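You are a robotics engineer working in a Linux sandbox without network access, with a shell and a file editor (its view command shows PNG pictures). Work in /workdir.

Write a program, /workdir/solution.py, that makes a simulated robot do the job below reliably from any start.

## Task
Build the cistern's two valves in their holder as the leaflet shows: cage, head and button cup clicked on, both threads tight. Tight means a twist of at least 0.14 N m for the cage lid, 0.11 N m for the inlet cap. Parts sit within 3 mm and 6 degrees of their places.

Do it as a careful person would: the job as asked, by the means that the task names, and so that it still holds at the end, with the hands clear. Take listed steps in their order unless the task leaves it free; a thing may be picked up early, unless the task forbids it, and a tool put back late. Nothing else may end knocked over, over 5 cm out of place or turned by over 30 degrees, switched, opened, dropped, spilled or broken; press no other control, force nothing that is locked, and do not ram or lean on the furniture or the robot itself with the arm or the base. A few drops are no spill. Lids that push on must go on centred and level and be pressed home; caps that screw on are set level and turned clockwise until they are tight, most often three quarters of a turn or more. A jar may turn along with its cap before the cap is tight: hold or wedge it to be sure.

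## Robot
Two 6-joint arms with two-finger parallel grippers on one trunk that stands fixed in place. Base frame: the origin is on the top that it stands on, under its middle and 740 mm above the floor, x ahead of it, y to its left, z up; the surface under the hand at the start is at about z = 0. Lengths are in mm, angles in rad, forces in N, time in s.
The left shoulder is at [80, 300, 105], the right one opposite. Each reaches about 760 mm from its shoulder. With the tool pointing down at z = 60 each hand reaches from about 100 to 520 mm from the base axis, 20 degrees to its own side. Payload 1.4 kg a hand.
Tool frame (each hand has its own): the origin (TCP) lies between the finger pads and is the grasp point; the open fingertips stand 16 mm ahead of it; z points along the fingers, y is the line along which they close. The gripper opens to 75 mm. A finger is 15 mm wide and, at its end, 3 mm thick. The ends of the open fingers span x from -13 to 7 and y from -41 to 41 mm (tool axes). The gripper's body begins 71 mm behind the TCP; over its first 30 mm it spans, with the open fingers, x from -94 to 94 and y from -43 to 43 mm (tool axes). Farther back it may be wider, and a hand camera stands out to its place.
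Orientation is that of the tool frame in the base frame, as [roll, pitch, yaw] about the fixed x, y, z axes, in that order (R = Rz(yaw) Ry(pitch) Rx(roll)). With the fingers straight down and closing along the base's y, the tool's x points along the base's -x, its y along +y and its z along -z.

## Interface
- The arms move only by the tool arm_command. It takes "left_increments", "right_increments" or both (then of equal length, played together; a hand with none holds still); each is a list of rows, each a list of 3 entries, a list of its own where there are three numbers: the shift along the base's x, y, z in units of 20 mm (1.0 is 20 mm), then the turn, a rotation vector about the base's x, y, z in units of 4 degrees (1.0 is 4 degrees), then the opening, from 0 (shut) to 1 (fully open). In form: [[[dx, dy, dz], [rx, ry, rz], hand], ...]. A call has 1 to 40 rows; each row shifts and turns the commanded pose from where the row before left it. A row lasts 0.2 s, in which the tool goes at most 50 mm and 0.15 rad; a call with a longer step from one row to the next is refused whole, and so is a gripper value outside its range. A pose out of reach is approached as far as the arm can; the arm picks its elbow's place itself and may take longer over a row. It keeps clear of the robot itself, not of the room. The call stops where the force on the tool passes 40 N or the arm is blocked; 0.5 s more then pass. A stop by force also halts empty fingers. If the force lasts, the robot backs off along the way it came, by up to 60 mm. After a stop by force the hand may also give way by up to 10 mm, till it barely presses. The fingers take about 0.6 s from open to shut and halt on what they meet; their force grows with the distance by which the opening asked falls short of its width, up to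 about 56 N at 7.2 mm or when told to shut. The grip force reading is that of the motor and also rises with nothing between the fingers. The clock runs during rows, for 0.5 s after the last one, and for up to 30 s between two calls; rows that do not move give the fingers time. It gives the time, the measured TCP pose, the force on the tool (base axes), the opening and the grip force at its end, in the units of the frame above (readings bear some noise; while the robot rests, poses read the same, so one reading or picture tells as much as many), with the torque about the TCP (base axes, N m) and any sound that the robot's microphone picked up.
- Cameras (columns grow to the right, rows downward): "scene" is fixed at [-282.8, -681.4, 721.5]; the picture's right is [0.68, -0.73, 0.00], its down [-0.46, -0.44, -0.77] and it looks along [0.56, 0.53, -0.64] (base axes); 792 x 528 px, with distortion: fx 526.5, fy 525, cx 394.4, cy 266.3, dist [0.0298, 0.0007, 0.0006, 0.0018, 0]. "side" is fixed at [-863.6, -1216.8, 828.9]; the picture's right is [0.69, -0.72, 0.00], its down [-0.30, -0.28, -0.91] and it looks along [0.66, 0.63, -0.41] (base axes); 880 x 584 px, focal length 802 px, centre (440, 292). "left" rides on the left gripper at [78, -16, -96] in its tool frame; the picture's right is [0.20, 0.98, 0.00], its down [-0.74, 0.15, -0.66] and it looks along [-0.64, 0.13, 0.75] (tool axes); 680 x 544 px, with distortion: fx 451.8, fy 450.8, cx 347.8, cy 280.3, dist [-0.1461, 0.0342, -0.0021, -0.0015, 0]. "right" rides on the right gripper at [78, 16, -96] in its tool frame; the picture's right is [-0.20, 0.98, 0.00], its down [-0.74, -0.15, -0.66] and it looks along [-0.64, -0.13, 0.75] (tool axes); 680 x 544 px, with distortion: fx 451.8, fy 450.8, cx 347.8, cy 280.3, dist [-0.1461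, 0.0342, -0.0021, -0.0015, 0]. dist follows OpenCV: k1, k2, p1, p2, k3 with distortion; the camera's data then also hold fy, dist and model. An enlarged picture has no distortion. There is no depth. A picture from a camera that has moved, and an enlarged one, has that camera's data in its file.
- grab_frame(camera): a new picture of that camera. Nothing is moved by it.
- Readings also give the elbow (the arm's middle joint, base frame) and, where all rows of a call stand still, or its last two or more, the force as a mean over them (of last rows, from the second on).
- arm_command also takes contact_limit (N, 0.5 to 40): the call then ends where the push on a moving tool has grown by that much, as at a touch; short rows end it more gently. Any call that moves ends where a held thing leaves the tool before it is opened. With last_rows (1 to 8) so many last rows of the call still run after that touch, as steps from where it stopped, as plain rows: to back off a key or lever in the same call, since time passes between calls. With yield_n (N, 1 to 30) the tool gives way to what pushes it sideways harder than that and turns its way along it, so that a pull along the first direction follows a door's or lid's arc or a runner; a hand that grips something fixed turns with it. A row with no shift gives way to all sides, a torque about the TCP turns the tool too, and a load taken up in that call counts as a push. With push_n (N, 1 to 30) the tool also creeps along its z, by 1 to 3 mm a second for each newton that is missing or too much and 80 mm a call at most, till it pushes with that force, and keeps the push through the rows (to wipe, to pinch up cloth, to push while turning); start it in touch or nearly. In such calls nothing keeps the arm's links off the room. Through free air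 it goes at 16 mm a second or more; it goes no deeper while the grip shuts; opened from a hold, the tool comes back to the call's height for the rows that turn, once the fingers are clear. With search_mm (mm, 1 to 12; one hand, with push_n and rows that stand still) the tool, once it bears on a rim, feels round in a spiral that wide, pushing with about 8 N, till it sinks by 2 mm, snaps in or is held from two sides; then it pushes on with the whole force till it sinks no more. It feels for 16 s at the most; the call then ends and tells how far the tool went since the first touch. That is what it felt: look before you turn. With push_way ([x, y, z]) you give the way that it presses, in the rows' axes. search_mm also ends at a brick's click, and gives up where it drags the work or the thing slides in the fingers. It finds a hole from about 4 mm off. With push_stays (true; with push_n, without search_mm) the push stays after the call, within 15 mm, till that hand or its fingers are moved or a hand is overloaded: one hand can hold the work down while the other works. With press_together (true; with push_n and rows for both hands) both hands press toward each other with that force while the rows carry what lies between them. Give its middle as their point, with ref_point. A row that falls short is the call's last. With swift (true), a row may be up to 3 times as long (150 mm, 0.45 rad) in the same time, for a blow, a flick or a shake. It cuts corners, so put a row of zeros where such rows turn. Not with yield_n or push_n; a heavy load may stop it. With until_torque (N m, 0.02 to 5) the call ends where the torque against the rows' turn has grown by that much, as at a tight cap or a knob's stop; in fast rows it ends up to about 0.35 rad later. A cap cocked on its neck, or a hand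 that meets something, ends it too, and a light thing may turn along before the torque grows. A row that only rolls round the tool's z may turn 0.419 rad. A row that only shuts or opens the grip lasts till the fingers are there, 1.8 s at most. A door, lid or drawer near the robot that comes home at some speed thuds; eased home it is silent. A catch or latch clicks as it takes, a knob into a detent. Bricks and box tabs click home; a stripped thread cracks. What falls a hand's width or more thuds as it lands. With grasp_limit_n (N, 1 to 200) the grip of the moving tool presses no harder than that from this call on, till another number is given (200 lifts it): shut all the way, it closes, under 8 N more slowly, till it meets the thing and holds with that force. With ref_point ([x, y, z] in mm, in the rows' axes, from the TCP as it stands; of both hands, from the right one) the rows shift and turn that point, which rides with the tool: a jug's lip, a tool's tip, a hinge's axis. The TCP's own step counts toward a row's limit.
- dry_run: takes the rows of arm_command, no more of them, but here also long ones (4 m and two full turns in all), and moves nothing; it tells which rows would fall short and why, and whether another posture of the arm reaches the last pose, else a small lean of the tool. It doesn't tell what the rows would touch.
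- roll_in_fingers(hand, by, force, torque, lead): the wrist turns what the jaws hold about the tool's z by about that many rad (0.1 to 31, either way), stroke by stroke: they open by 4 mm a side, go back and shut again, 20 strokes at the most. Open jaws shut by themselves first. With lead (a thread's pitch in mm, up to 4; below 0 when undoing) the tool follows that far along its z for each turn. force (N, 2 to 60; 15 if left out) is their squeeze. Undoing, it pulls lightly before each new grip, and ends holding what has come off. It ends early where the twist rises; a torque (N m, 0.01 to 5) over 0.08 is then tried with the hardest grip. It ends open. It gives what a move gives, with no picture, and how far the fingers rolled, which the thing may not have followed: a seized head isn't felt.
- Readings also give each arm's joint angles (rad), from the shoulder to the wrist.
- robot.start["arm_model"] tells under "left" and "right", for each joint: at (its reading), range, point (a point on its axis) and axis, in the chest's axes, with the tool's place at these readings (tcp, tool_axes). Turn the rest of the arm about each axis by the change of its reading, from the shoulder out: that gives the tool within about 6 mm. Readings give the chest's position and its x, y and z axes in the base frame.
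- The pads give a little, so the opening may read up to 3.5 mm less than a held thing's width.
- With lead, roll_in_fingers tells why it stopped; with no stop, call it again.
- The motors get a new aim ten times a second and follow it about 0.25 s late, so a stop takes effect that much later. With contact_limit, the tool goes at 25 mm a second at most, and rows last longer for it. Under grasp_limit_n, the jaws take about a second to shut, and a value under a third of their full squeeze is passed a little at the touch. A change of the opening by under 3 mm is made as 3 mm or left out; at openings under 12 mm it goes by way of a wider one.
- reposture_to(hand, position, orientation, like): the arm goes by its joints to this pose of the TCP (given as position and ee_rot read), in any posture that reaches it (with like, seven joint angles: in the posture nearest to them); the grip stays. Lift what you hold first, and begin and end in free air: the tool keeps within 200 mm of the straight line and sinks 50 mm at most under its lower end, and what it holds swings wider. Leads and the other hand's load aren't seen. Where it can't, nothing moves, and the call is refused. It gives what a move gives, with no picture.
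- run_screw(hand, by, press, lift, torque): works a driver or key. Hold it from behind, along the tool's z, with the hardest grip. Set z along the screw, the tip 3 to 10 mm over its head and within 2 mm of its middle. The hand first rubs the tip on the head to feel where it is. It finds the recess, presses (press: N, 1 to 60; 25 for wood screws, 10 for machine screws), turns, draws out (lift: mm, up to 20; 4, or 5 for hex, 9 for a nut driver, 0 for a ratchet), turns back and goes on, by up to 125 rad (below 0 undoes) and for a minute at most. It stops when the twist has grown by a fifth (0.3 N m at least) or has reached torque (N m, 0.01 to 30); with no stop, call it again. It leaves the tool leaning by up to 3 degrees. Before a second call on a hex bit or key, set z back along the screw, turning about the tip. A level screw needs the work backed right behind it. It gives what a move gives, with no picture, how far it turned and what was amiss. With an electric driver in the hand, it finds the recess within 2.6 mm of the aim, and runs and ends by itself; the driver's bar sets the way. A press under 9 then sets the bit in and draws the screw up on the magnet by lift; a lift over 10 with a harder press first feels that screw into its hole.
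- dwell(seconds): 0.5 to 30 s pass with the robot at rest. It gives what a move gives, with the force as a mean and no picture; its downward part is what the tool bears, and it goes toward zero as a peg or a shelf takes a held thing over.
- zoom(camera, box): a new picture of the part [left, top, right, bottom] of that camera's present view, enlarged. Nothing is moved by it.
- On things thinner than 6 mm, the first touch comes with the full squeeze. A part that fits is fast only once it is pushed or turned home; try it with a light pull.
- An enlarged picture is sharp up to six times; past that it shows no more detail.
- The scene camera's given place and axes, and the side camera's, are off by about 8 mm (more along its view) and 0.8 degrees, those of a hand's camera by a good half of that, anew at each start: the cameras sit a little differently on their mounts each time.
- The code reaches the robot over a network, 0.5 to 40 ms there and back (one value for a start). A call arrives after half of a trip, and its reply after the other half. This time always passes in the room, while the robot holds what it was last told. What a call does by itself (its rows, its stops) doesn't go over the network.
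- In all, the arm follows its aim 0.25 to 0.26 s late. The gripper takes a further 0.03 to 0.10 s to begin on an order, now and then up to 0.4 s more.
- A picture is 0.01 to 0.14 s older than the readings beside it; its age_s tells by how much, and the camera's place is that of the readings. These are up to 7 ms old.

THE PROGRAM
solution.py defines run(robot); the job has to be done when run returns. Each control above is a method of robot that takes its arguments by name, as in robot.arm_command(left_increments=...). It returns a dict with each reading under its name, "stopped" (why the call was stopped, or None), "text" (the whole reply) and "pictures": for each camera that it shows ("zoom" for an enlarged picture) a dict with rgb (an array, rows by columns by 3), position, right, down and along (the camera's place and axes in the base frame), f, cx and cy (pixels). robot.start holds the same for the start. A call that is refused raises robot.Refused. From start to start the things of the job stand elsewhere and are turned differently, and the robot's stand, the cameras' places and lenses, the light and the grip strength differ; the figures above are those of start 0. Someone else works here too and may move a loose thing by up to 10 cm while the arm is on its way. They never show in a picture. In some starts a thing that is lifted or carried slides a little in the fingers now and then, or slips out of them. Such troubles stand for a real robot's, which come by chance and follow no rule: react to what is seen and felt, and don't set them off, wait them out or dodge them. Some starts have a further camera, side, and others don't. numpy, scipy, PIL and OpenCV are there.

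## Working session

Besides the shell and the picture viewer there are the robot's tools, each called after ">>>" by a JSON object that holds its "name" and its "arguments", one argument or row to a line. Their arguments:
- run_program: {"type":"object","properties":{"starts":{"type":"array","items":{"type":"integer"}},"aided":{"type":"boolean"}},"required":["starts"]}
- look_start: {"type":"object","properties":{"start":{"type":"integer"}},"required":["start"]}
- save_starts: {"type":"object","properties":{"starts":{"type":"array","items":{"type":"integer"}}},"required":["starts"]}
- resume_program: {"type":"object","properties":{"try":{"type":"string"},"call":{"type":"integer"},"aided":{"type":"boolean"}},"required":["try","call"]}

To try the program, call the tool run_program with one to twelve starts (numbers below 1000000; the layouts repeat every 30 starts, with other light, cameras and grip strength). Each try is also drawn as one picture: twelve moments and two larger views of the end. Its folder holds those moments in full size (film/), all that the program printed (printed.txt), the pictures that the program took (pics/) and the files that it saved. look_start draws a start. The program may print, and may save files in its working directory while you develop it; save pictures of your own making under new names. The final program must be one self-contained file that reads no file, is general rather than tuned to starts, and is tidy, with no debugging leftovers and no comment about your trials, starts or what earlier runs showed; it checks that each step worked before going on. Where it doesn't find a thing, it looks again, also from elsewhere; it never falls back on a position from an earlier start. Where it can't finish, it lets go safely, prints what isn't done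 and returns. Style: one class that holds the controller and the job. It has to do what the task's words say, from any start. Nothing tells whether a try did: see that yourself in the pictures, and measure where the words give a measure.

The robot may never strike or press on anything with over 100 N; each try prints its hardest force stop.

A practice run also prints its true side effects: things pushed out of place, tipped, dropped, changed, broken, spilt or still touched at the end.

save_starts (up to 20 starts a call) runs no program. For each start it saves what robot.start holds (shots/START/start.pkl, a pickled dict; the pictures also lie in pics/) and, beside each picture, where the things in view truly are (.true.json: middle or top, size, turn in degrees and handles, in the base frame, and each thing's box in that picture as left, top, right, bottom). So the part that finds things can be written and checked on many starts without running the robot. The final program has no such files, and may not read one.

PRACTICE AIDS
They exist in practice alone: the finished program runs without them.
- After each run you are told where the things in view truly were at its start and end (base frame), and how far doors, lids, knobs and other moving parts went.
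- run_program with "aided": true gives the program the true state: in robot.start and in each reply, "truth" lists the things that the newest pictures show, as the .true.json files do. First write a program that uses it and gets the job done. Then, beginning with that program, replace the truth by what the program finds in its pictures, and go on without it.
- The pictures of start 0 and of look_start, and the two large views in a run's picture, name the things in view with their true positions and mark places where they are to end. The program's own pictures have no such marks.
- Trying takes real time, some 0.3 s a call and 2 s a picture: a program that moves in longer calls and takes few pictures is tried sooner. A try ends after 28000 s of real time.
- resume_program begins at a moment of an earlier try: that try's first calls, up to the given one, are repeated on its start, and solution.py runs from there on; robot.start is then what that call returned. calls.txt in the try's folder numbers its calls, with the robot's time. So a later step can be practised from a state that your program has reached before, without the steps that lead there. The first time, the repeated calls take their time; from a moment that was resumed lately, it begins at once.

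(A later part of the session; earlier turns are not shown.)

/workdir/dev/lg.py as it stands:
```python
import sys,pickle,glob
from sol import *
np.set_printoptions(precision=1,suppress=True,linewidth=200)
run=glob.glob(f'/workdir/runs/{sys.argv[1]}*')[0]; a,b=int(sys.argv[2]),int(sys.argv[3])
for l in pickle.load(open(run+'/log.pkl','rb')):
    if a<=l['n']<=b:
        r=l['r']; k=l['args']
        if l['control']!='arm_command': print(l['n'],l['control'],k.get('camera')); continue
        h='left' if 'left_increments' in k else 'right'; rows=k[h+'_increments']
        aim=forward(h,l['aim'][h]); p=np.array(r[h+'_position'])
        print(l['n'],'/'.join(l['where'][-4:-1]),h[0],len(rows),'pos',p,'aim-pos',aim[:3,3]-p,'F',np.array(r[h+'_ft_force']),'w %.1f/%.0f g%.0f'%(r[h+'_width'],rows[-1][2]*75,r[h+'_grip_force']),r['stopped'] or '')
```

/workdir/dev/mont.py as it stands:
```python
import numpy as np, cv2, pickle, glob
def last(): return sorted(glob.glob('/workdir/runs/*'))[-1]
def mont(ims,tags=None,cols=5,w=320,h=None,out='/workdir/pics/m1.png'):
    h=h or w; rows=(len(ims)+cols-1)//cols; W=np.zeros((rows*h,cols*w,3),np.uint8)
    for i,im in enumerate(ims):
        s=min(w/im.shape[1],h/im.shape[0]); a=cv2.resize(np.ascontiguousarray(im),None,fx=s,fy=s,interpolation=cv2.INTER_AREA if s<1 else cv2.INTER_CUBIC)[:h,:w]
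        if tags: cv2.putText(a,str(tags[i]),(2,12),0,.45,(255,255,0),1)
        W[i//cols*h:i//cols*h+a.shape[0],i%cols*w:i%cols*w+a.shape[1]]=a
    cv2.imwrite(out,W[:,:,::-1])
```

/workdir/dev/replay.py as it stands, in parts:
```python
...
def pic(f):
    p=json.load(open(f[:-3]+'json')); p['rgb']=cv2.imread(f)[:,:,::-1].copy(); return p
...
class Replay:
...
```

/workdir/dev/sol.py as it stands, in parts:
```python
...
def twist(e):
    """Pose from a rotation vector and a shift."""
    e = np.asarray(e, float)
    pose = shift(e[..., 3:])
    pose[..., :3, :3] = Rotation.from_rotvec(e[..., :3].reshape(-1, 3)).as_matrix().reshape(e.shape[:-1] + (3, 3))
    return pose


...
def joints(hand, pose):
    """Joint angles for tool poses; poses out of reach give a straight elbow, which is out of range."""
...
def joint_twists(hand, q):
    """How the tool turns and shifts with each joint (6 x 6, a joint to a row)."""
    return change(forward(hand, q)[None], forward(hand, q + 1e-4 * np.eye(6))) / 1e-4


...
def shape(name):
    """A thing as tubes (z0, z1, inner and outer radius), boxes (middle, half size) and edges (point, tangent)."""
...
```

```bash
cd /workdir; cut -c1-230 runs/012_start0/out.txt | head -150
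```

```text
20 t34 c0 plan large gasket cost 0.6 left h9 t35 open 75 rest None
31 t60 c1 gripped 53.20 0.10
33 t61 c2   held ['l 0.10'] dgrip deg[ 0. -0.  0.] mm[ 0. -0.  0.] off  w 52.50
36 t65 c3   held ['l 0.13', 'rz 0.11'] dgrip deg[ 0. -0.  0.] mm[-0.  0.  0.] off deg[-0.6 -0.3 -0. ] mm[ 0.4 -3.  32.5] w 52.50
45 t71 c4   held ['l 0.13', 'rz 0.12'] dgrip deg[ 0. -0.  0.] mm[-0. -0.  0.] off deg[ 0.4  0.2 -0. ] mm[-0.3  0.9  4.6] w 52.50
55 t78 c5   held ['l 0.12', 'rz 0.12'] dgrip deg[ 0. -0.  0.] mm[-0.  0.  0.] off deg[-0.1 -0.3  0. ] mm[ 0.4 -0.7  7.6] w 52.50
56 t80 c5 entry 0.00 0.00
56 t80 c5 down 0.00 0.00
60 t84 c5 check deg[  0.  -0. 150.] mm[-0.  -0.2  0. ]
60 t84 c5 CHECKPOINT large gasket
60 t84 c5 plan small gasket cost 0.6 right h9 t25 open 62 rest None
70 t100 c6 gripped 36.50 5.30
72 t101 c6   held ['r 0.70'] dgrip deg[ 2.1 -7.7  3.3] mm[-6.8 -1.   6.6] off  w 36.50
75 t105 c7   held ['r 0.72', 'lz 0.22'] dgrip deg[0.1 0.  0.3] mm[-0.1 -0.1  0.1] off deg[0.1 0.5 0. ] mm[-0.1  1.  26.1] w 36.50
85 t111 c7   held ['r 0.64', 'lz 0.23'] dgrip deg[ 0.3 -0.8  1.1] mm[-0.2 -0.1  0.4] off deg[ 0.  -0.7  0. ] mm[ 0.3 -1.4  5.9] w 36.50
90 t114 c7   held ['r 0.66', 'lz 0.24'] dgrip deg[0.1 0.  0.3] mm[-0. -0.  0.] off deg[-0.1  0.1 -0. ] mm[-0.3 -0.9  6.2] w 36.50
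93 t115 c8   held ['r 0.66', 'lz 0.23'] dgrip deg[0. 0. 0.] mm[-0.  0.  0.] off deg[-0.1  0.1 -0. ] mm[-0.3 -1.1  6.1] w 36.50
96 t116 c8   held ['r 0.66', 'lz 0.23'] dgrip deg[-0.   0.1 -0.1] mm[ 0.  0. -0.] off deg[-0.1  0.1 -0. ] mm[-0.3 -1.1  6.1] w 36.50
97 t118 c8 entry -0.83 0.00
97 t118 c8 down -0.83 0.00
101 t120 c8 check deg[  2.5   1.9 120. ] mm[-2.6  0.1 -0.9]
101 t120 c8 CHECKPOINT small gasket
101 t120 c9 plan inlet riser cost 6.3 right h73 t-90 open 51 rest (array([ 218., -208.]), array([-0.7,  0.7, -0.1]))
108 t128 c9 gripped 25.00 37.90
110 t130 c10   held ['r 0.73'] dgrip deg[-3.5  0.7 -0.1] mm[-0.4  0.1  0.4] off  w 25.00
112 t135 c10   held ['r 0.74'] dgrip deg[-3.2 -0.4  0. ] mm[-0.3 -0.1 -0.3] off  w 25.00
117 t140 c10 plan inlet riser cost 3.4 right h65 t65 open 51 rest None
140 t167 c11 gripped 30.80 35.80
142 t170 c11 forget inlet riser
142 t170 c11 SETBACK inlet riser the fingers missed it
144 t176 c12 plan inlet riser cost 2.9 right h154 t55 open 45 rest None
151 t184 c12 gripped 32.20 33.70
153 t187 c12 forget inlet riser
153 t187 c12 SETBACK inlet riser the fingers missed it
161 t204 c14 plan inlet riser cost 5.8 right h66 t75 open 51 rest (array([ 218., -208.]), array([-0.7,  0.7, -0.1]))
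182 t229 c15 gripped 25.00 36.70
184 t231 c15   held ['r 0.64'] dgrip deg[-3.  -1.1 -0.1] mm[2.6 0.5 4.6] off  w 25.00
186 t232 c16   held ['r 0.67'] dgrip deg[-1.4 -0.7 -0.5] mm[-0.4 -0.1  0.6] off  w 25.00
193 t239 c16 plan inlet riser cost 2.9 right h66 t75 open 51 rest None
195 t240 c16 forget inlet riser
195 t240 c16 SETBACK inlet riser it is no longer where it was
240 t322 c24 plan inlet riser cost 6.0 right h66 t75 open 51 rest (array([ 218., -208.]), array([-0.7,  0.7, -0.1]))
249 t341 c24 gripped 26.80 29.90
251 t342 c25   held ['r 0.65'] dgrip deg[ 0.5 -0.8  0.2] mm[-1.4  0.6  1.1] off  w 26.50
253 t344 c25   held ['r 0.66'] dgrip deg[ 0.5 -0.   0.2] mm[-0.  -0.  -0.1] off  w 26.50
258 t348 c26 plan inlet riser cost 4.9 left h70 t-60 open 51 rest (array([82., 72.]), array([ 0.7,  0.7, -0.1]))
263 t362 c26 forget inlet riser
263 t362 c26 SETBACK inlet riser it does not look as expected
265 t366 c27 plan inlet riser cost 2.5 right h66 t75 open 51 rest None
274 t390 c27 gripped 26.80 30.50
276 t391 c28   held ['r 0.65'] dgrip deg[-5.7 -0.7 -1.5] mm[-1.4  0.7 -0.2] off  w 26.80
279 t398 c29   held ['r 0.55', 'lz 0.65'] dgrip deg[-1.1  0.3 -0.6] mm[ 1.2 -0.9 -1.2] off deg[-0.2  1.6  0. ] mm[-6.5 -1.3 51.1] w 25.00
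286 t404 c30   held ['r 0.54', 'lz 0.71'] dgrip deg[-1.3 -0.1 -0.4] mm[-0.7 -0.4  0.9] off deg[ 0.2  0.1 -0. ] mm[-0.2 -0.2 34.5] w 25.00
296 t411 c31   held ['r 0.48', 'lz 0.74'] dgrip deg[ 1.2 -1.2 -1.7] mm[ 0.2 -2.5  0. ] off deg[-2.5  1.   0. ] mm[-3.4 -2.9 22.3] w 24.80
306 t419 c32   held ['r 0.44', 'lz 0.69'] dgrip deg[ 0.2 -0.2 -0.3] mm[-0.3 -0.4  0.3] off deg[-0.3  0.2  0. ] mm[-0.9 -0.9 24. ] w 24.80
310 t421 c33   held ['r 0.42', 'lz 0.70'] dgrip deg[ 0.3 -0.3 -0.2] mm[-0.4 -0.3  0.5] off deg[-0.3 -0.2 -0. ] mm[-1.  -0.4 25.1] w 24.80
320 t428 c34   held ['r 0.46', 'lz 0.75'] dgrip deg[-0.  -0.1 -0.1] mm[ 0.2 -0.1  0.2] off deg[-0.3  0.5  0. ] mm[-1.8 -1.4 22.9] w 24.80
321 t430 c34 entry 20.85 12
330 t436 c35   held ['r 0.44', 'lz 0.72'] dgrip deg[-0.9  2.3  1.3] mm[ 0.8  1.8 -2.8] off deg[ 2.7  0.9 -0. ] mm[-1.8  3.6 34.8] w 24.80
334 t438 c35   held ['r 0.60', 'lz 0.71'] dgrip deg[-1.5 -0.2  0.7] mm[-0.3  1.4  1.5] off deg[ 0.7 -0.7  0. ] mm[ 0.3 -0.2 34.3] w 24.80
338 t440 c36   held ['r 0.53', 'lz 0.71'] dgrip deg[-0.  -0.2  0. ] mm[0.1 0.1 0. ] off deg[-0.  -0.2 -0. ] mm[-1.4 -0.2 35. ] w 24.80
341 t442 c37   held ['r 0.52', 'lz 0.73'] dgrip deg[-0.1  0.  -0. ] mm[ 0.2  0.  -0.2] off deg[ 0.1 -0.1  0. ] mm[-0.6  0.3 34.7] w 24.80
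351 t449 c39   held ['r 0.49', 'lz 0.68'] dgrip deg[ 1.1  0.8 -0.1] mm[ 0.3 -0.6 -1.6] off deg[ 0.7  0.4 -0. ] mm[-0.3  1.4 24.8] w 24.80
361 t456 c40   held ['r 0.53', 'lz 0.72'] dgrip deg[-0.1 -0.7  0.3] mm[-0.3  0.5  1.7] off deg[ 0.1 -0.7  0. ] mm[ 0.6  0.3 24. ] w 24.80
371 t464 c41   held ['r 0.53', 'lz 0.70'] dgrip deg[ 0.1 -0.1  0.1] mm[-0.1  0.1  0.2] off deg[ 0.4 -0.7  0. ] mm[ 0.6  0.5 25.8] w 24.80
381 t471 c42   held ['r 0.53', 'lz 0.69'] dgrip deg[0.2 0.  0.1] mm[ 0.1  0.  -0.1] off deg[ 0.4 -0.5  0. ] mm[ 0.4  0.7 25.3] w 24.80
382 t474 c42 entry 18.90 12
392 t480 c44   held ['r 0.53', 'lz 0.72'] dgrip deg[-0.4 -0.  -0. ] mm[ 0.3  0.1 -0.2] off deg[-0.1  0.3  0. ] mm[-2.7 -1.  32.8] w 24.80
398 t484 c45   held ['r 0.53', 'lz 0.73'] dgrip deg[-0.2 -0.2 -0.1] mm[-0.1 -0.   0.3] off deg[-0.1 -0.  -0. ] mm[-0.8  0.1 34.4] w 24.80
408 t492 c46   held ['r 0.48', 'lz 0.67'] dgrip deg[ 1.1  0.5 -0.1] mm[ 0.1 -0.6 -2. ] off deg[ 0.3  0.5 -0. ] mm[-1.6  1.2 26.9] w 24.80
414 t496 c47   held ['r 0.51', 'lz 0.71'] dgrip deg[-1.  -0.4  0. ] mm[-0.1  0.5  1.7] off deg[ 0.1 -0.1  0. ] mm[ 0.4 -0.7 24. ] w 24.80
423 t502 c49   held ['r 0.46', 'lz 0.70'] dgrip deg[ 1.   0.2 -0.1] mm[ 0.  -0.6 -1.6] off deg[ 0.1  0.2 -0. ] mm[-1.8  0.6 25.3] w 24.80
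433 t510 c50   held ['r 0.53', 'lz 0.70'] dgrip deg[-1.4 -0.2 -0. ] mm[0.1 0.6 1.4] off deg[ 0.2  0.  -0. ] mm[ 0.1 -0.6 24.4] w 24.80
434 t512 c50 entry 18.91 12
439 t515 c52   held ['r 0.50', 'lz 0.73'] dgrip deg[0.3 0.3 0.1] mm[ 0.3 -0.  -0.5] off deg[ 0.2  0.2 -0. ] mm[-1.7  0.2 34.8] w 24.80
444 t519 c53   held ['r 0.51', 'lz 0.72'] dgrip deg[-0.3  0.  -0.1] mm[-0.2 -0.   0.3] off deg[-0.   0.5  0. ] mm[-1.1  0.  34.3] w 24.80
447 t521 c55   held ['r 0.49', 'lz 0.71'] dgrip deg[ 0.5  0.6 -0.1] mm[ 0.3 -0.4 -1.4] off deg[ 0.2  0.9 -0. ] mm[-1.6  0.8 34.4] w 24.80
452 t525 c56   held ['r 0.53', 'lz 0.73'] dgrip deg[-0.1 -0.6  0.2] mm[-0.6  0.4  1.5] off deg[-0.2 -0.  -0. ] mm[-0.8 -1.  34. ] w 24.80
462 t532 c57   held ['r 0.48', 'lz 0.70'] dgrip deg[ 0.8  0.7 -0.2] mm[ 0.2 -0.6 -1.7] off deg[ 0.3  0.7 -0. ] mm[-1.6  1.2 24.7] w 24.80
466 t535 c59   held ['r 0.56', 'lz 0.72'] dgrip deg[-0.1 -0.7  0.3] mm[-0.1  0.5  1.5] off deg[ 0.1 -0.5  0. ] mm[ 0.  -0.3 24.2] w 24.80
467 t538 c59 entry 18.99 12
474 t542 c60   held ['r 0.57', 'lz 0.73'] dgrip deg[-0.7 -0.  -0.1] mm[-0.3  0.   0.4] off deg[ 0.1  0.1 -0. ] mm[-1.6 -0.1 34.4] w 24.80
484 t549 c61   held ['r 0.60', 'lz 0.71'] dgrip deg[-0.  0.  0.] mm[ 0.1  0.1 -0.2] off deg[ 0.2 -0.1  0. ] mm[-0.1  1.  35.3] w 24.80
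488 t552 c62   held ['r 0.58', 'lz 0.72'] dgrip deg[-0.1  0.1 -0.1] mm[ 0.2 -0.  -0.2] off deg[ 0.1  0.1 -0. ] mm[-0.8 -0.  34. ] w 24.80
491 t554 c64   held ['r 0.57', 'lz 0.73'] dgrip deg[-0.  -0.1 -0. ] mm[-0.1  0.   0.2] off deg[ 0.  0. -0.] mm[-0.7 -0.1 34. ] w 24.80
500 t560 c65   held ['r 0.49', 'lz 0.69'] dgrip deg[ 1.2  0.1 -0. ] mm[-0.1 -0.6 -1.6] off deg[-0.2  0.2  0. ] mm[-1.2  0.5 25.2] w 24.80
504 t563 c66   held ['r 0.51', 'lz 0.70'] dgrip deg[-0.6 -0.1  0.1] mm[0.3 0.5 1.1] off deg[ 0.2  0.1 -0. ] mm[-0.4 -0.2 23.4] w 24.80
505 t566 c66 entry 15.74 12
506 t567 c66 down 6.26 0.00
507 t568 c66 press 5 4.44
508 t570 c66 press 10 -0.39
509 t571 c66 press 15 -2.73
510 t572 c66 press 20 -3.65
511 t574 c66 press 25 -5.22
514 t577 c67   held ['r 0.48', 'lz 0.82'] dgrip deg[0.4 1.7 0.3] mm[ 0.7  0.1 -2.3] off deg[ 1.   0.1 -0. ] mm[-1.   0.3 -0.6] w 24.80
514 t577 c67 seen -0.20
518 t580 c68 check deg[ 0.1 -0.4 -2.1] mm[0.2 1.  0.8]
518 t580 c68 CHECKPOINT inlet riser
518 t580 c68 plan valve seat cost 0.9 right h109 t45 open 34 rest None
526 t591 c69 gripped 9.00 37.90
528 t592 c69   held ['r 0.86'] dgrip deg[-0.2 -0.2  0.2] mm[-0.7  0.6  0.1] off  w 9.00
531 t595 c70   held ['r 0.66', 'lz 0.79'] dgrip deg[0.7 0.1 0.9] mm[ 0.2  0.2 -0.5] off deg[ 0.1  0.7 -0. ] mm[-4.8 -2.1 54.5] w 9.00
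537 t599 c70   held ['r 0.77', 'lz 0.80'] dgrip deg[0.3 0.  0.3] mm[ 0.2 -0.  -0.7] off deg[-0.1  0.   0. ] mm[ 0.5 -0.6 34.2] w 9.00
540 t600 c71   held ['r 0.76', 'lz 0.79'] dgrip deg[ 0.1 -0.   0.1] mm[-0.  -0.1  0.1] off deg[-0.1  0.   0. ] mm[ 0.6 -0.7 34.2] w 9.00
543 t602 c71   held ['r 0.78', 'lz 0.80'] dgrip deg[-0.4  0.  -0.5] mm[ 0. -0. -0.] off deg[ 0.1  0.1 -0. ] mm[-0.4 -0.1 34.1] w 9.00
553 t608 c72   held ['r 0.80', 'lz 0.79'] dgrip deg[-0.   0.1 -0. ] mm[ 0.1  0.  -0.5] off deg[-0.3  0.2  0. ] mm[-0.4 -1.4 23.7] w 9.00
563 t615 c73   held ['r 0.80', 'lz 0.77'] dgrip deg[-0.1 -0.1 -0.1] mm[-0.2 -0.1  0.4] off deg[-0.2 -0.1 -0. ] mm[ 0.8 -0.8 26.4] w 9.00
573 t622 c73   held ['r 0.80', 'lz 0.78'] dgrip deg[-0.1  0.  -0.2] mm[-0.  -0.1  0.1] off deg[-0.3  0.   0. ] mm[ 0.2 -1.6 25. ] w 9.00
582 t627 c74   held ['r 0.80', 'lz 0.80'] dgrip deg[ 0.7 -0.   0.7] mm[ 0. -0.  0.] off deg[ 0.1 -0.   0. ] mm[-0.2  0.1 24.7] w 9.00
583 t629 c74 entry 9.43 12
584 t630 c74 down 1.20 0.00
585 t631 c74 press 5 0.60
586 t633 c74 press 10 -0.51
587 t634 c74 press 15 -1.58
588 t636 c74 press 20 -3.01
589 t637 c74 press 25 -7.81
592 t641 c75   held ['r 0.80', 'lz 0.83'] dgrip deg[0.1 1.1 0.3] mm[ 1.7  0.3 -1.6] off deg[ 0.   0.2 -0. ] mm[-0.5 -0.1  1.2] w 9.00
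592 t641 c75 seen 1.54
596 t644 c75 check deg[-0.1  0.1 -1.6] mm[-0.6  0.1  1.2]
596 t644 c75 CHECKPOINT valve seat
596 t644 c75 plan height ring cost 2.1 right h8 t45 open 58 rest None
603 t654 c76 gripped 32.00 16.10
605 t655 c76   held ['r 0.78'] dgrip deg[0.  1.3 0.1] mm[-0.4 -0.  -0.2] off  w 32.00
608 t659 c77   held ['r 0.93', 'lz 0.86'] dgrip deg[ 0.  -0.8 -0. ] mm[-0.1 -0.  -0.4] off deg[ 0.3 -0.6 -0. ] mm[ -1.5   1.9 127.3] w 32.00
614 t663 c77   held ['r 0.92', 'lz 0.88'] dgrip deg[-0.4  0.1 -0.3] mm[-0.  0.  0.] off deg[ 0.1  0.2 -0. ] mm[ -0.1  -0.4 107.5] w 32.00
615 t664 c77 entry 93.24 94.80
616 t667 c77 down 21.62 20.00
618 t667 c78   held ['r 0.92', 'lz 0.87'] dgrip deg[ 0.1 -0.2  0. ] mm[ 0.3  0.1 -0.4] off deg[-0.1  0.1  0. ] mm[-0.3  0.  21.6] w 32.00
618 t667 c78 seen 21.92
622 t670 c78 check deg[ 0.3  0.2 29.2] mm[ 0.4 -0.5  0.1]
622 t670 c78 CHECKPOINT height ring
622 t670 c78 plan flush seal cost 1.6 right h11 t45 open 43 rest None
628 t681 c79 gripped 15.50 16.00
630 t682 c80   held ['r 0.59'] dgrip deg[-2.6 -1.2 -2.1] mm[-1.5  0.6  2.1] off  w 15.50
633 t686 c81   held ['r 0.64', 'lz 0.22'] dgrip deg[ 3.6 -0.7  4.6] mm[-1.3 -0.3  1.9] off deg[ 0.9 -0.7  0. ] mm[  1.6  -1.9 127.6] w 15.50
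637 t689 c82   held ['r 0.64', 'lz 0.17'] dgrip deg[ 0.6 -0.3  1. ] mm[-0.3 -0.1  0.4] off deg[ 0.3 -0.3  0. ] mm[  0.3   0.1 103.9] w 15.50
638 t691 c82 entry 100.84 92.20
639 t692 c82 TEXT heard: thud | stopped in row 1 (right hand): the held thing left the tool; the commanded pose is now the measured one
639 t692 c82 SETBACK flush seal stopped in row 1 (right hand): the held thing left the tool; the commanded pose is now the measured one
639 t692 c82 
    place = self.line_up(spin, rise + 3, .8)
  File "solution.py", line 1586, in line_up
    self.carry_to(self.place_of(name) @ spin @ shift(0, 0, height), within * .8)
    ~~~~~~~~~~~~~^^^^^^^^^^^^^^^^^^^^^^^^^^^^^^^^^^^^^^^^^^^^^^^^^^^^^^^^^^^^^^^
  File "solution.py", line 1567, in carry_to
    self.glide(hand, tool, pace)
    ~~~~~~~~~~^^^^^^^^^^^^^^^^^^
  File "solution.py", line 894, in glide
    self.send(hand, postures + self.lead[hand])
    ~~~~~~~~~^^^^^^^^^^^^^^^^^^^^^^^^^^^^^^^^^^
```

```bash
cd /workdir/dev; python - <<'E'
from mont import *
d='/workdir/runs/012_start0/'
import os
print(sorted(os.listdir(d+'film')))
fs=[f for f in sorted(glob.glob(d+'v/*.jpg')) if int(f.split('/')[-1][:4]) in (33,72,101,117,595,596,630,632,633,636,637)]
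ims=[cv2.imread(f)[:480,:,::-1] for f in fs]; 
ims.append(cv2.imread(sorted(glob.glob(d+'film/*'))[-1])[:,:,::-1])
mont(ims,[f.split('/')[-1][:-4] for f in fs]+['end'],4,410,290)
E
```

```text
['00_0s.png', '01_31s.png', '02_61s.png', '03_100s.png', '04_125s.png', '05_159s.png', '06_201s.png', '07_255s.png', '08_333s.png', '09_470s.png', '10_579s.png', '11_692s.png']
```

View /workdir/pics/m1.png

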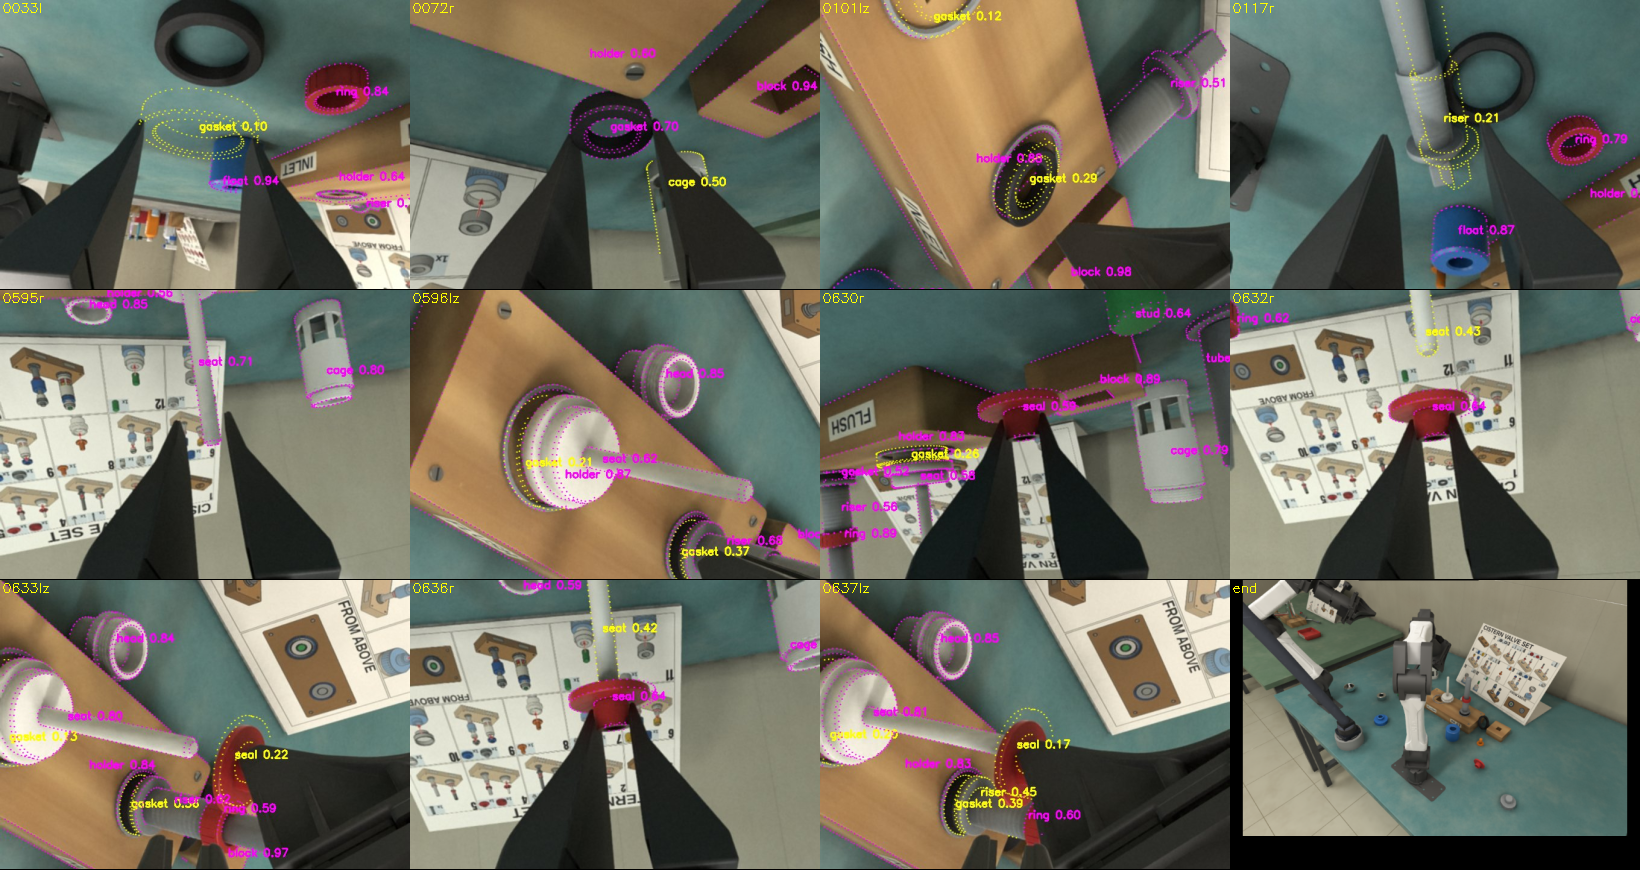

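```bash
cd /workdir/dev; python lg.py 012 30 33; python lg.py 012 627 639; python - <<'E'
from replay import *
R=Replay('012')
def crop(n,c,h):
    im=pic(R.byn[n]['file'])['rgb']; return cv2.resize(im[max(c[1]-h,0):c[1]+h,c[0]-h:c[0]+h],(520,520),interpolation=cv2.INTER_CUBIC)
ims=[crop(632,(348,200),90),crop(633,(370,340),110),np.uint8(np.clip(crop(72,(335,210),90)*2.,0,255))]
mont(ims,None,3,520)
E
```

```text
30 build_in/pick/settle l 1 pos [ 201.4 -130.5   21.5] aim-pos [ 0.5 -0.4  2.6] F [ 1.3 -0.9  0. ] w 74.8/75 g0 
31 build_in/pick/set_opening l 2 pos [ 202.2 -130.2   23.2] aim-pos [-0.3 -0.7  0.9] F [-2.3  4.  -0.1] w 53.2/52 g0 
32 build_in/pick/glide l 4 pos [ 203.3 -129.6   68.4] aim-pos [-0.2 -0.6  2.7] F [-0.2  0.  -1.2] w 52.5/52 g0 
33 grab_frame left
627 build_in/pick/glide r 8 pos [319.   47.5  19.2] aim-pos [0.3 1.9 0.8] F [-0.9 -3.  -0.2] w 42.0/43 g0 
628 build_in/pick/set_opening r 2 pos [319.1  47.4  19.8] aim-pos [0.2 2.  0.2] F [-0.5 -0.7 -0.1] w 15.5/0 g16 
629 build_in/pick/glide r 4 pos [318.5  45.6  62.1] aim-pos [0.5 3.  3.5] F [-0.7 -1.  -1.1] w 15.5/0 g17 
630 grab_frame right
631 build_in/insert/travel r 13 pos [377.5 -95.8 224.2] aim-pos [-0.1  1.2  0.2] F [ 0.  -0.8  0.5] w 15.5/0 g16 
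632 grab_frame right
633 zoom left
634 line_up/carry_to/glide r 3 pos [373.9 -95.  201.9] aim-pos [1.8 0.5 1.2] F [-1.  -2.1 -2.7] w 15.5/0 g16 
635 line_up/carry_to/settle r 1 pos [375.6 -95.3 202.3] aim-pos [1.6 0.8 1.4] F [-1.  -1.1 -1.7] w 15.5/0 g16 
636 grab_frame right
637 zoom left
638 insert/carry_to/glide r 4 pos [382.8 -94.3 199.5] aim-pos [ -5.9  -1.4 -10.8] F [-0.1  1.5  3.6] w 15.5/0 g16 
639 line_up/carry_to/glide r 1 pos [376.1 -95.5 203.1] aim-pos [ 0.8 -0.2  1.6] F [-2.6 -0.8 -0.5] w 18.0/0 g0 stopped in row 1 (right hand): the held thing left the tool; the commanded pose is now the measured oneTraceback (most recent call last):
  File "<stdin>", line 2, in <module>
  File "/workdir/dev/replay.py", line 12, in __init__
    s.start={**s.log[0]['r'],'pictures':{h:pic(f'{s.dir}/pics/000_{h}.png') for h in HANDS}}
                                           ~~~^^^^^^^^^^^^^^^^^^^^^^^^^^^^^
  File "/workdir/dev/replay.py", line 7, in pic
    p=json.load(open(f[:-3]+'json')); p['rgb']=cv2.imread(f)[:,:,::-1].copy(); return p
                ~~~~^^^^^^^^^^^^^^^
FileNotFoundError: [Errno 2] No such file or directory: '/workdir/runs/012_start0/pics/000_left.json'
```

View /workdir/pics/m1.png

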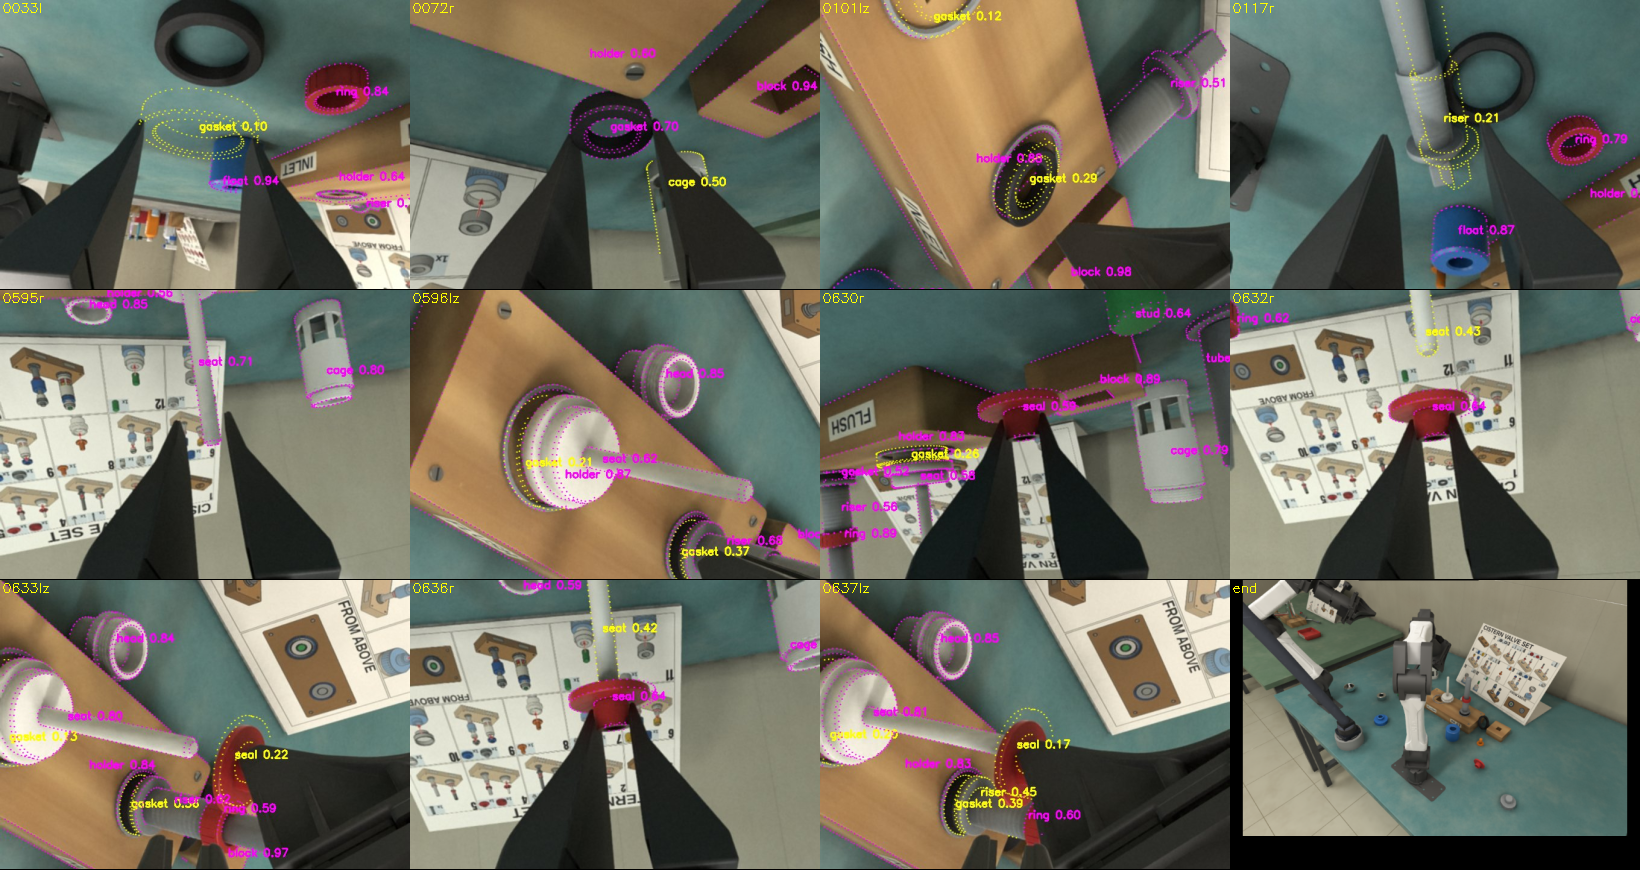

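```bash
cd /workdir/dev; echo 'import os
if os.path.exists("/workdir/pics/m1.png"): os.remove("/workdir/pics/m1.png")' >> mont.py; ls ../runs/012_start0/pics | head -4; ls ../runs/012_start0/pics | wc -l; sed -i "s|'pictures':{h:pic(f'{s.dir}/pics/000_{h}.png') for h in HANDS}}|'pictures':{h:pic(f'{s.dir}/pics/000_{h}.png') for h in HANDS if os.path.exists(f'{s.dir}/pics/000_{h}.png')}}|" replay.py; python - <<'E'
from replay import *
R=Replay('012')
def crop(n,c,h):
    im=pic(R.byn[n]['file'])['rgb']; return cv2.resize(im[max(c[1]-h,0):c[1]+h,c[0]-h:c[0]+h],(520,520),interpolation=cv2.INTER_CUBIC)
ims=[crop(632,(348,200),90),crop(633,(370,340),110),np.uint8(np.clip(crop(72,(335,210),90)*2.,0,255))]
mont(ims,None,3,520)
E
```

```text
025_right.json
025_right.png
029_right.json
029_right.png
390
```

View /workdir/pics/m1.png

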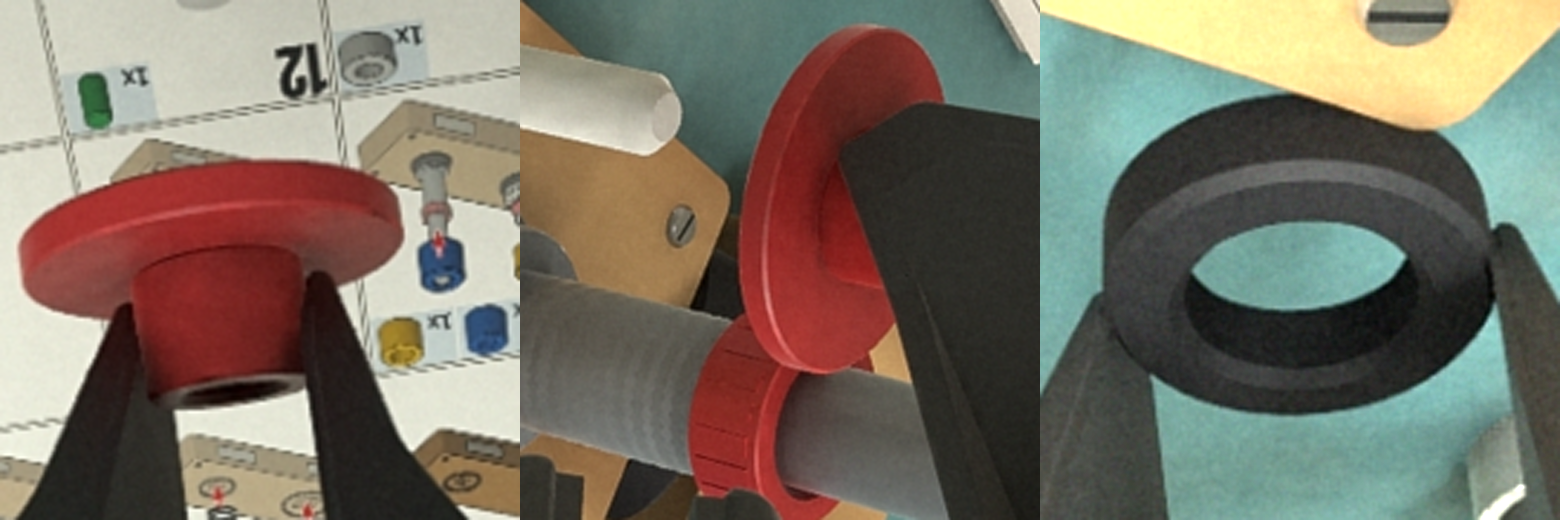

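```bash
cd /workdir/dev; python lg.py 012 584 590;  python lg.py 012 505 512; python - <<'E'
from mont import *
im=cv2.imread('/workdir/runs/012_start0/film.png')[:,:,::-1]; print(im.shape)
a=cv2.imread('/workdir/runs/012_start0/film/11_692s.png')[:,:,::-1]; print(a.shape)
h,w=a.shape[:2]
mont([cv2.resize(a[int(h*.35):int(h*.7),int(w*.45):int(w*.72)],(500,430),interpolation=cv2.INTER_CUBIC), cv2.resize(im[im.shape[0]*6//10:,im.shape[1]//2:],(500,430))],None,2,500,430)
E
```

```text
584 insert/carry_to/glide r 2 pos [383.1 -97.6 145.8] aim-pos [ 1.9  3.8 -1. ] F [ 0.4 -0.7  4.4] w 9.0/0 g38 
585 build_in/insert/push r 4 pos [382.4 -97.4 145.2] aim-pos [ -6.6  -2.2 -13.6] F [-0.2 -0.1  3.8] w 9.0/0 g38 
586 build_in/insert/push r 5 pos [381.9 -97.4 144.1] aim-pos [-16.   -8.6 -30.4] F [-1.2 -1.1  6.5] w 9.0/0 g37 
587 build_in/insert/push r 5 pos [381.5 -97.7 143. ] aim-pos [-26.4 -15.3 -46.7] F [-0.4 -0.6 10.5] w 9.0/0 g38 
588 build_in/insert/push r 4 pos [380.7 -97.1 141.6] aim-pos [-37.2 -23.5 -61.6] F [-1.9 -2.1 15. ] w 9.0/0 g38 
589 build_in/insert/push r 4 pos [379.8 -98.  136.6] aim-pos [-48.5 -30.6 -72. ] F [-2.7 -1.4 17.6] w 9.0/0 g37 
590 build_in/insert/push r 16 pos [382.8 -97.3 145.5] aim-pos [-1.4  3.  -4.7] F [-0.1  0.   1.2] w 9.0/0 g37 
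505 insert/carry_to/glide r 4 pos [ 381.9 -232.7  107.1] aim-pos [ 0.8  1.9 -4.1] F [-1.6 -2.   0.4] w 24.8/0 g32 
506 insert/carry_to/glide r 3 pos [ 381.8 -234.1   97.6] aim-pos [ 1.1  3.4 -7.6] F [-4.6  1.6  4.8] w 24.8/0 g32 
507 build_in/insert/push r 4 pos [ 381.9 -233.2   95.9] aim-pos [-4.8  1.3 -8.6] F [ 1.9 -0.4  0.2] w 24.8/0 g32 
508 build_in/insert/push r 4 pos [ 381.5 -232.2   91.1] aim-pos [-10.7  -1.3 -18.3] F [1.4 0.5 2.6] w 24.8/0 g32 
509 build_in/insert/push r 4 pos [ 381.4 -232.5   88.9] aim-pos [-17.6  -3.  -33.1] F [0.8 0.2 9.5] w 24.8/0 g33 
510 build_in/insert/push r 4 pos [ 381.3 -232.2   87.9] aim-pos [-25.2  -5.6 -46.2] F [-0.4  2.4 13.2] w 24.8/0 g33 
511 build_in/insert/push r 4 pos [ 380.7 -232.    86.2] aim-pos [-32.8  -8.5 -56.9] F [-0.8  0.3 17.2] w 24.8/0 g33 
512 build_in/insert/push r 12 pos [ 382.  -233.3   91.3] aim-pos [-0.1  3.2 -2.5] F [-0.3  0.1 -0.3] w 24.8/0 g33 
(1000, 1280, 3)
(400, 640, 3)
```

View /workdir/pics/m1.png

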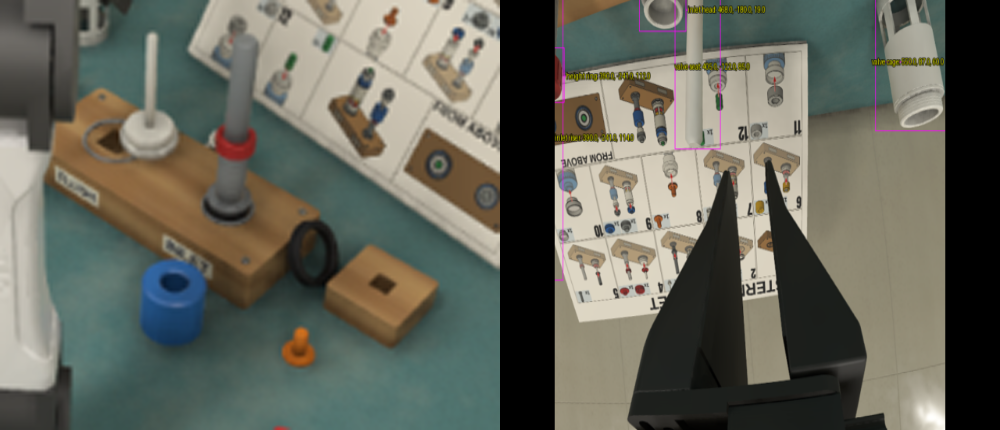

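```bash
cd /workdir/dev; python - <<'E'
from replay import *
R=Replay('012'); A=[];B=[]
for l in R.log:
    if l['control']=='arm_command' and l['where'][-2]=='push':
        h='right'; r=l['r']; T=twist([*Rotation.from_euler('xyz',r[h+'_ee_rot']).as_rotvec(),*r[h+'_position']]); q=joints(h,T)
        tau=joint_twists(h,q)@np.r_[r[h+'_moment'],np.array(r[h+'_ft_force'])/1000]
        print(l['n'],np.degrees(l['aim'][h]-q),tau,(-tau/(l['aim'][h]-q)).round())
d=R.dir+'/v/'
fs=['0407r','0408lz','0413r','0414lz']
mont([cv2.imread(d+f+'.jpg')[y:y+330,x:x+400,::-1] for f,x,y in zip(fs,(150,150,150,150),(0,100,0,100))],fs,2,700,578)
E
```

```text
507 [ 0.31  0.6  -0.29  3.05 -1.25  0.7 ] [-0.29 -0.19 -0.54 -0.33  0.16  0.12] [  52.   19. -106.    6.    7.  -10.]
508 [ 0.29  1.04  0.42  4.38 -2.23  0.46] [ 0.03 -0.79 -1.25 -0.51  0.29  0.08] [ -5.  44. 171.   7.   7. -10.]
509 [ 0.33  2.34  1.19  5.92 -3.58  1.33] [ 0.05 -2.49 -3.03 -0.91  0.91 -0.11] [ -9.  61. 146.   9.  14.   5.]
510 [ 0.06  3.04  1.93  7.76 -5.66  1.63] [ 0.81 -3.44 -4.18 -1.25  0.99 -0.1 ] [-723.   65.  124.    9.   10.    4.]
511 [-0.08  3.58  2.8   8.88 -7.27  1.64] [ 0.22 -4.48 -4.91 -1.38  1.69 -0.23] [156.  72. 101.   9.  13.   8.]
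512 [ 0.22  0.32 -0.38  0.93 -0.82  0.56] [-0.01  0.09  0.15  0.06  0.05 -0.01] [  2. -17.  23.  -4.   3.   1.]
585 [0.37 1.3  0.05 2.11 0.18 0.05] [-0.03 -1.27 -1.35 -0.4   0.03  0.06] [   5.   56. 1584.   11.  -10.  -74.]
586 [0.48 2.23 1.1  4.1  0.34 0.04] [-0.09 -2.27 -2.09 -0.5   0.04  0.04] [ 11.  58. 109.   7.  -7. -53.]
587 [ 0.47  3.2   2.19  6.02  0.07 -0.11] [-0.15 -3.54 -3.75 -1.14  0.12  0.09] [ 18.  63.  98.  11. -99.  45.]
588 [ 0.31  4.35  2.88  8.48 -0.18 -0.2 ] [-0.28 -5.33 -5.17 -1.5   0.24  0.04] [ 51.  70. 103.  10.  78.  10.]
589 [ 0.29  4.9   3.91 10.19 -0.53 -0.35] [ 0.06 -6.26 -6.1  -1.8   0.16  0.1 ] [-11.  73.  89.  10.  17.  17.]
590 [ 0.4   0.89 -0.27  0.38 -0.11  0.35] [-0.03 -0.44 -0.47 -0.17  0.05  0.03] [  4.  29. -98.  26.  26.  -6.]
```

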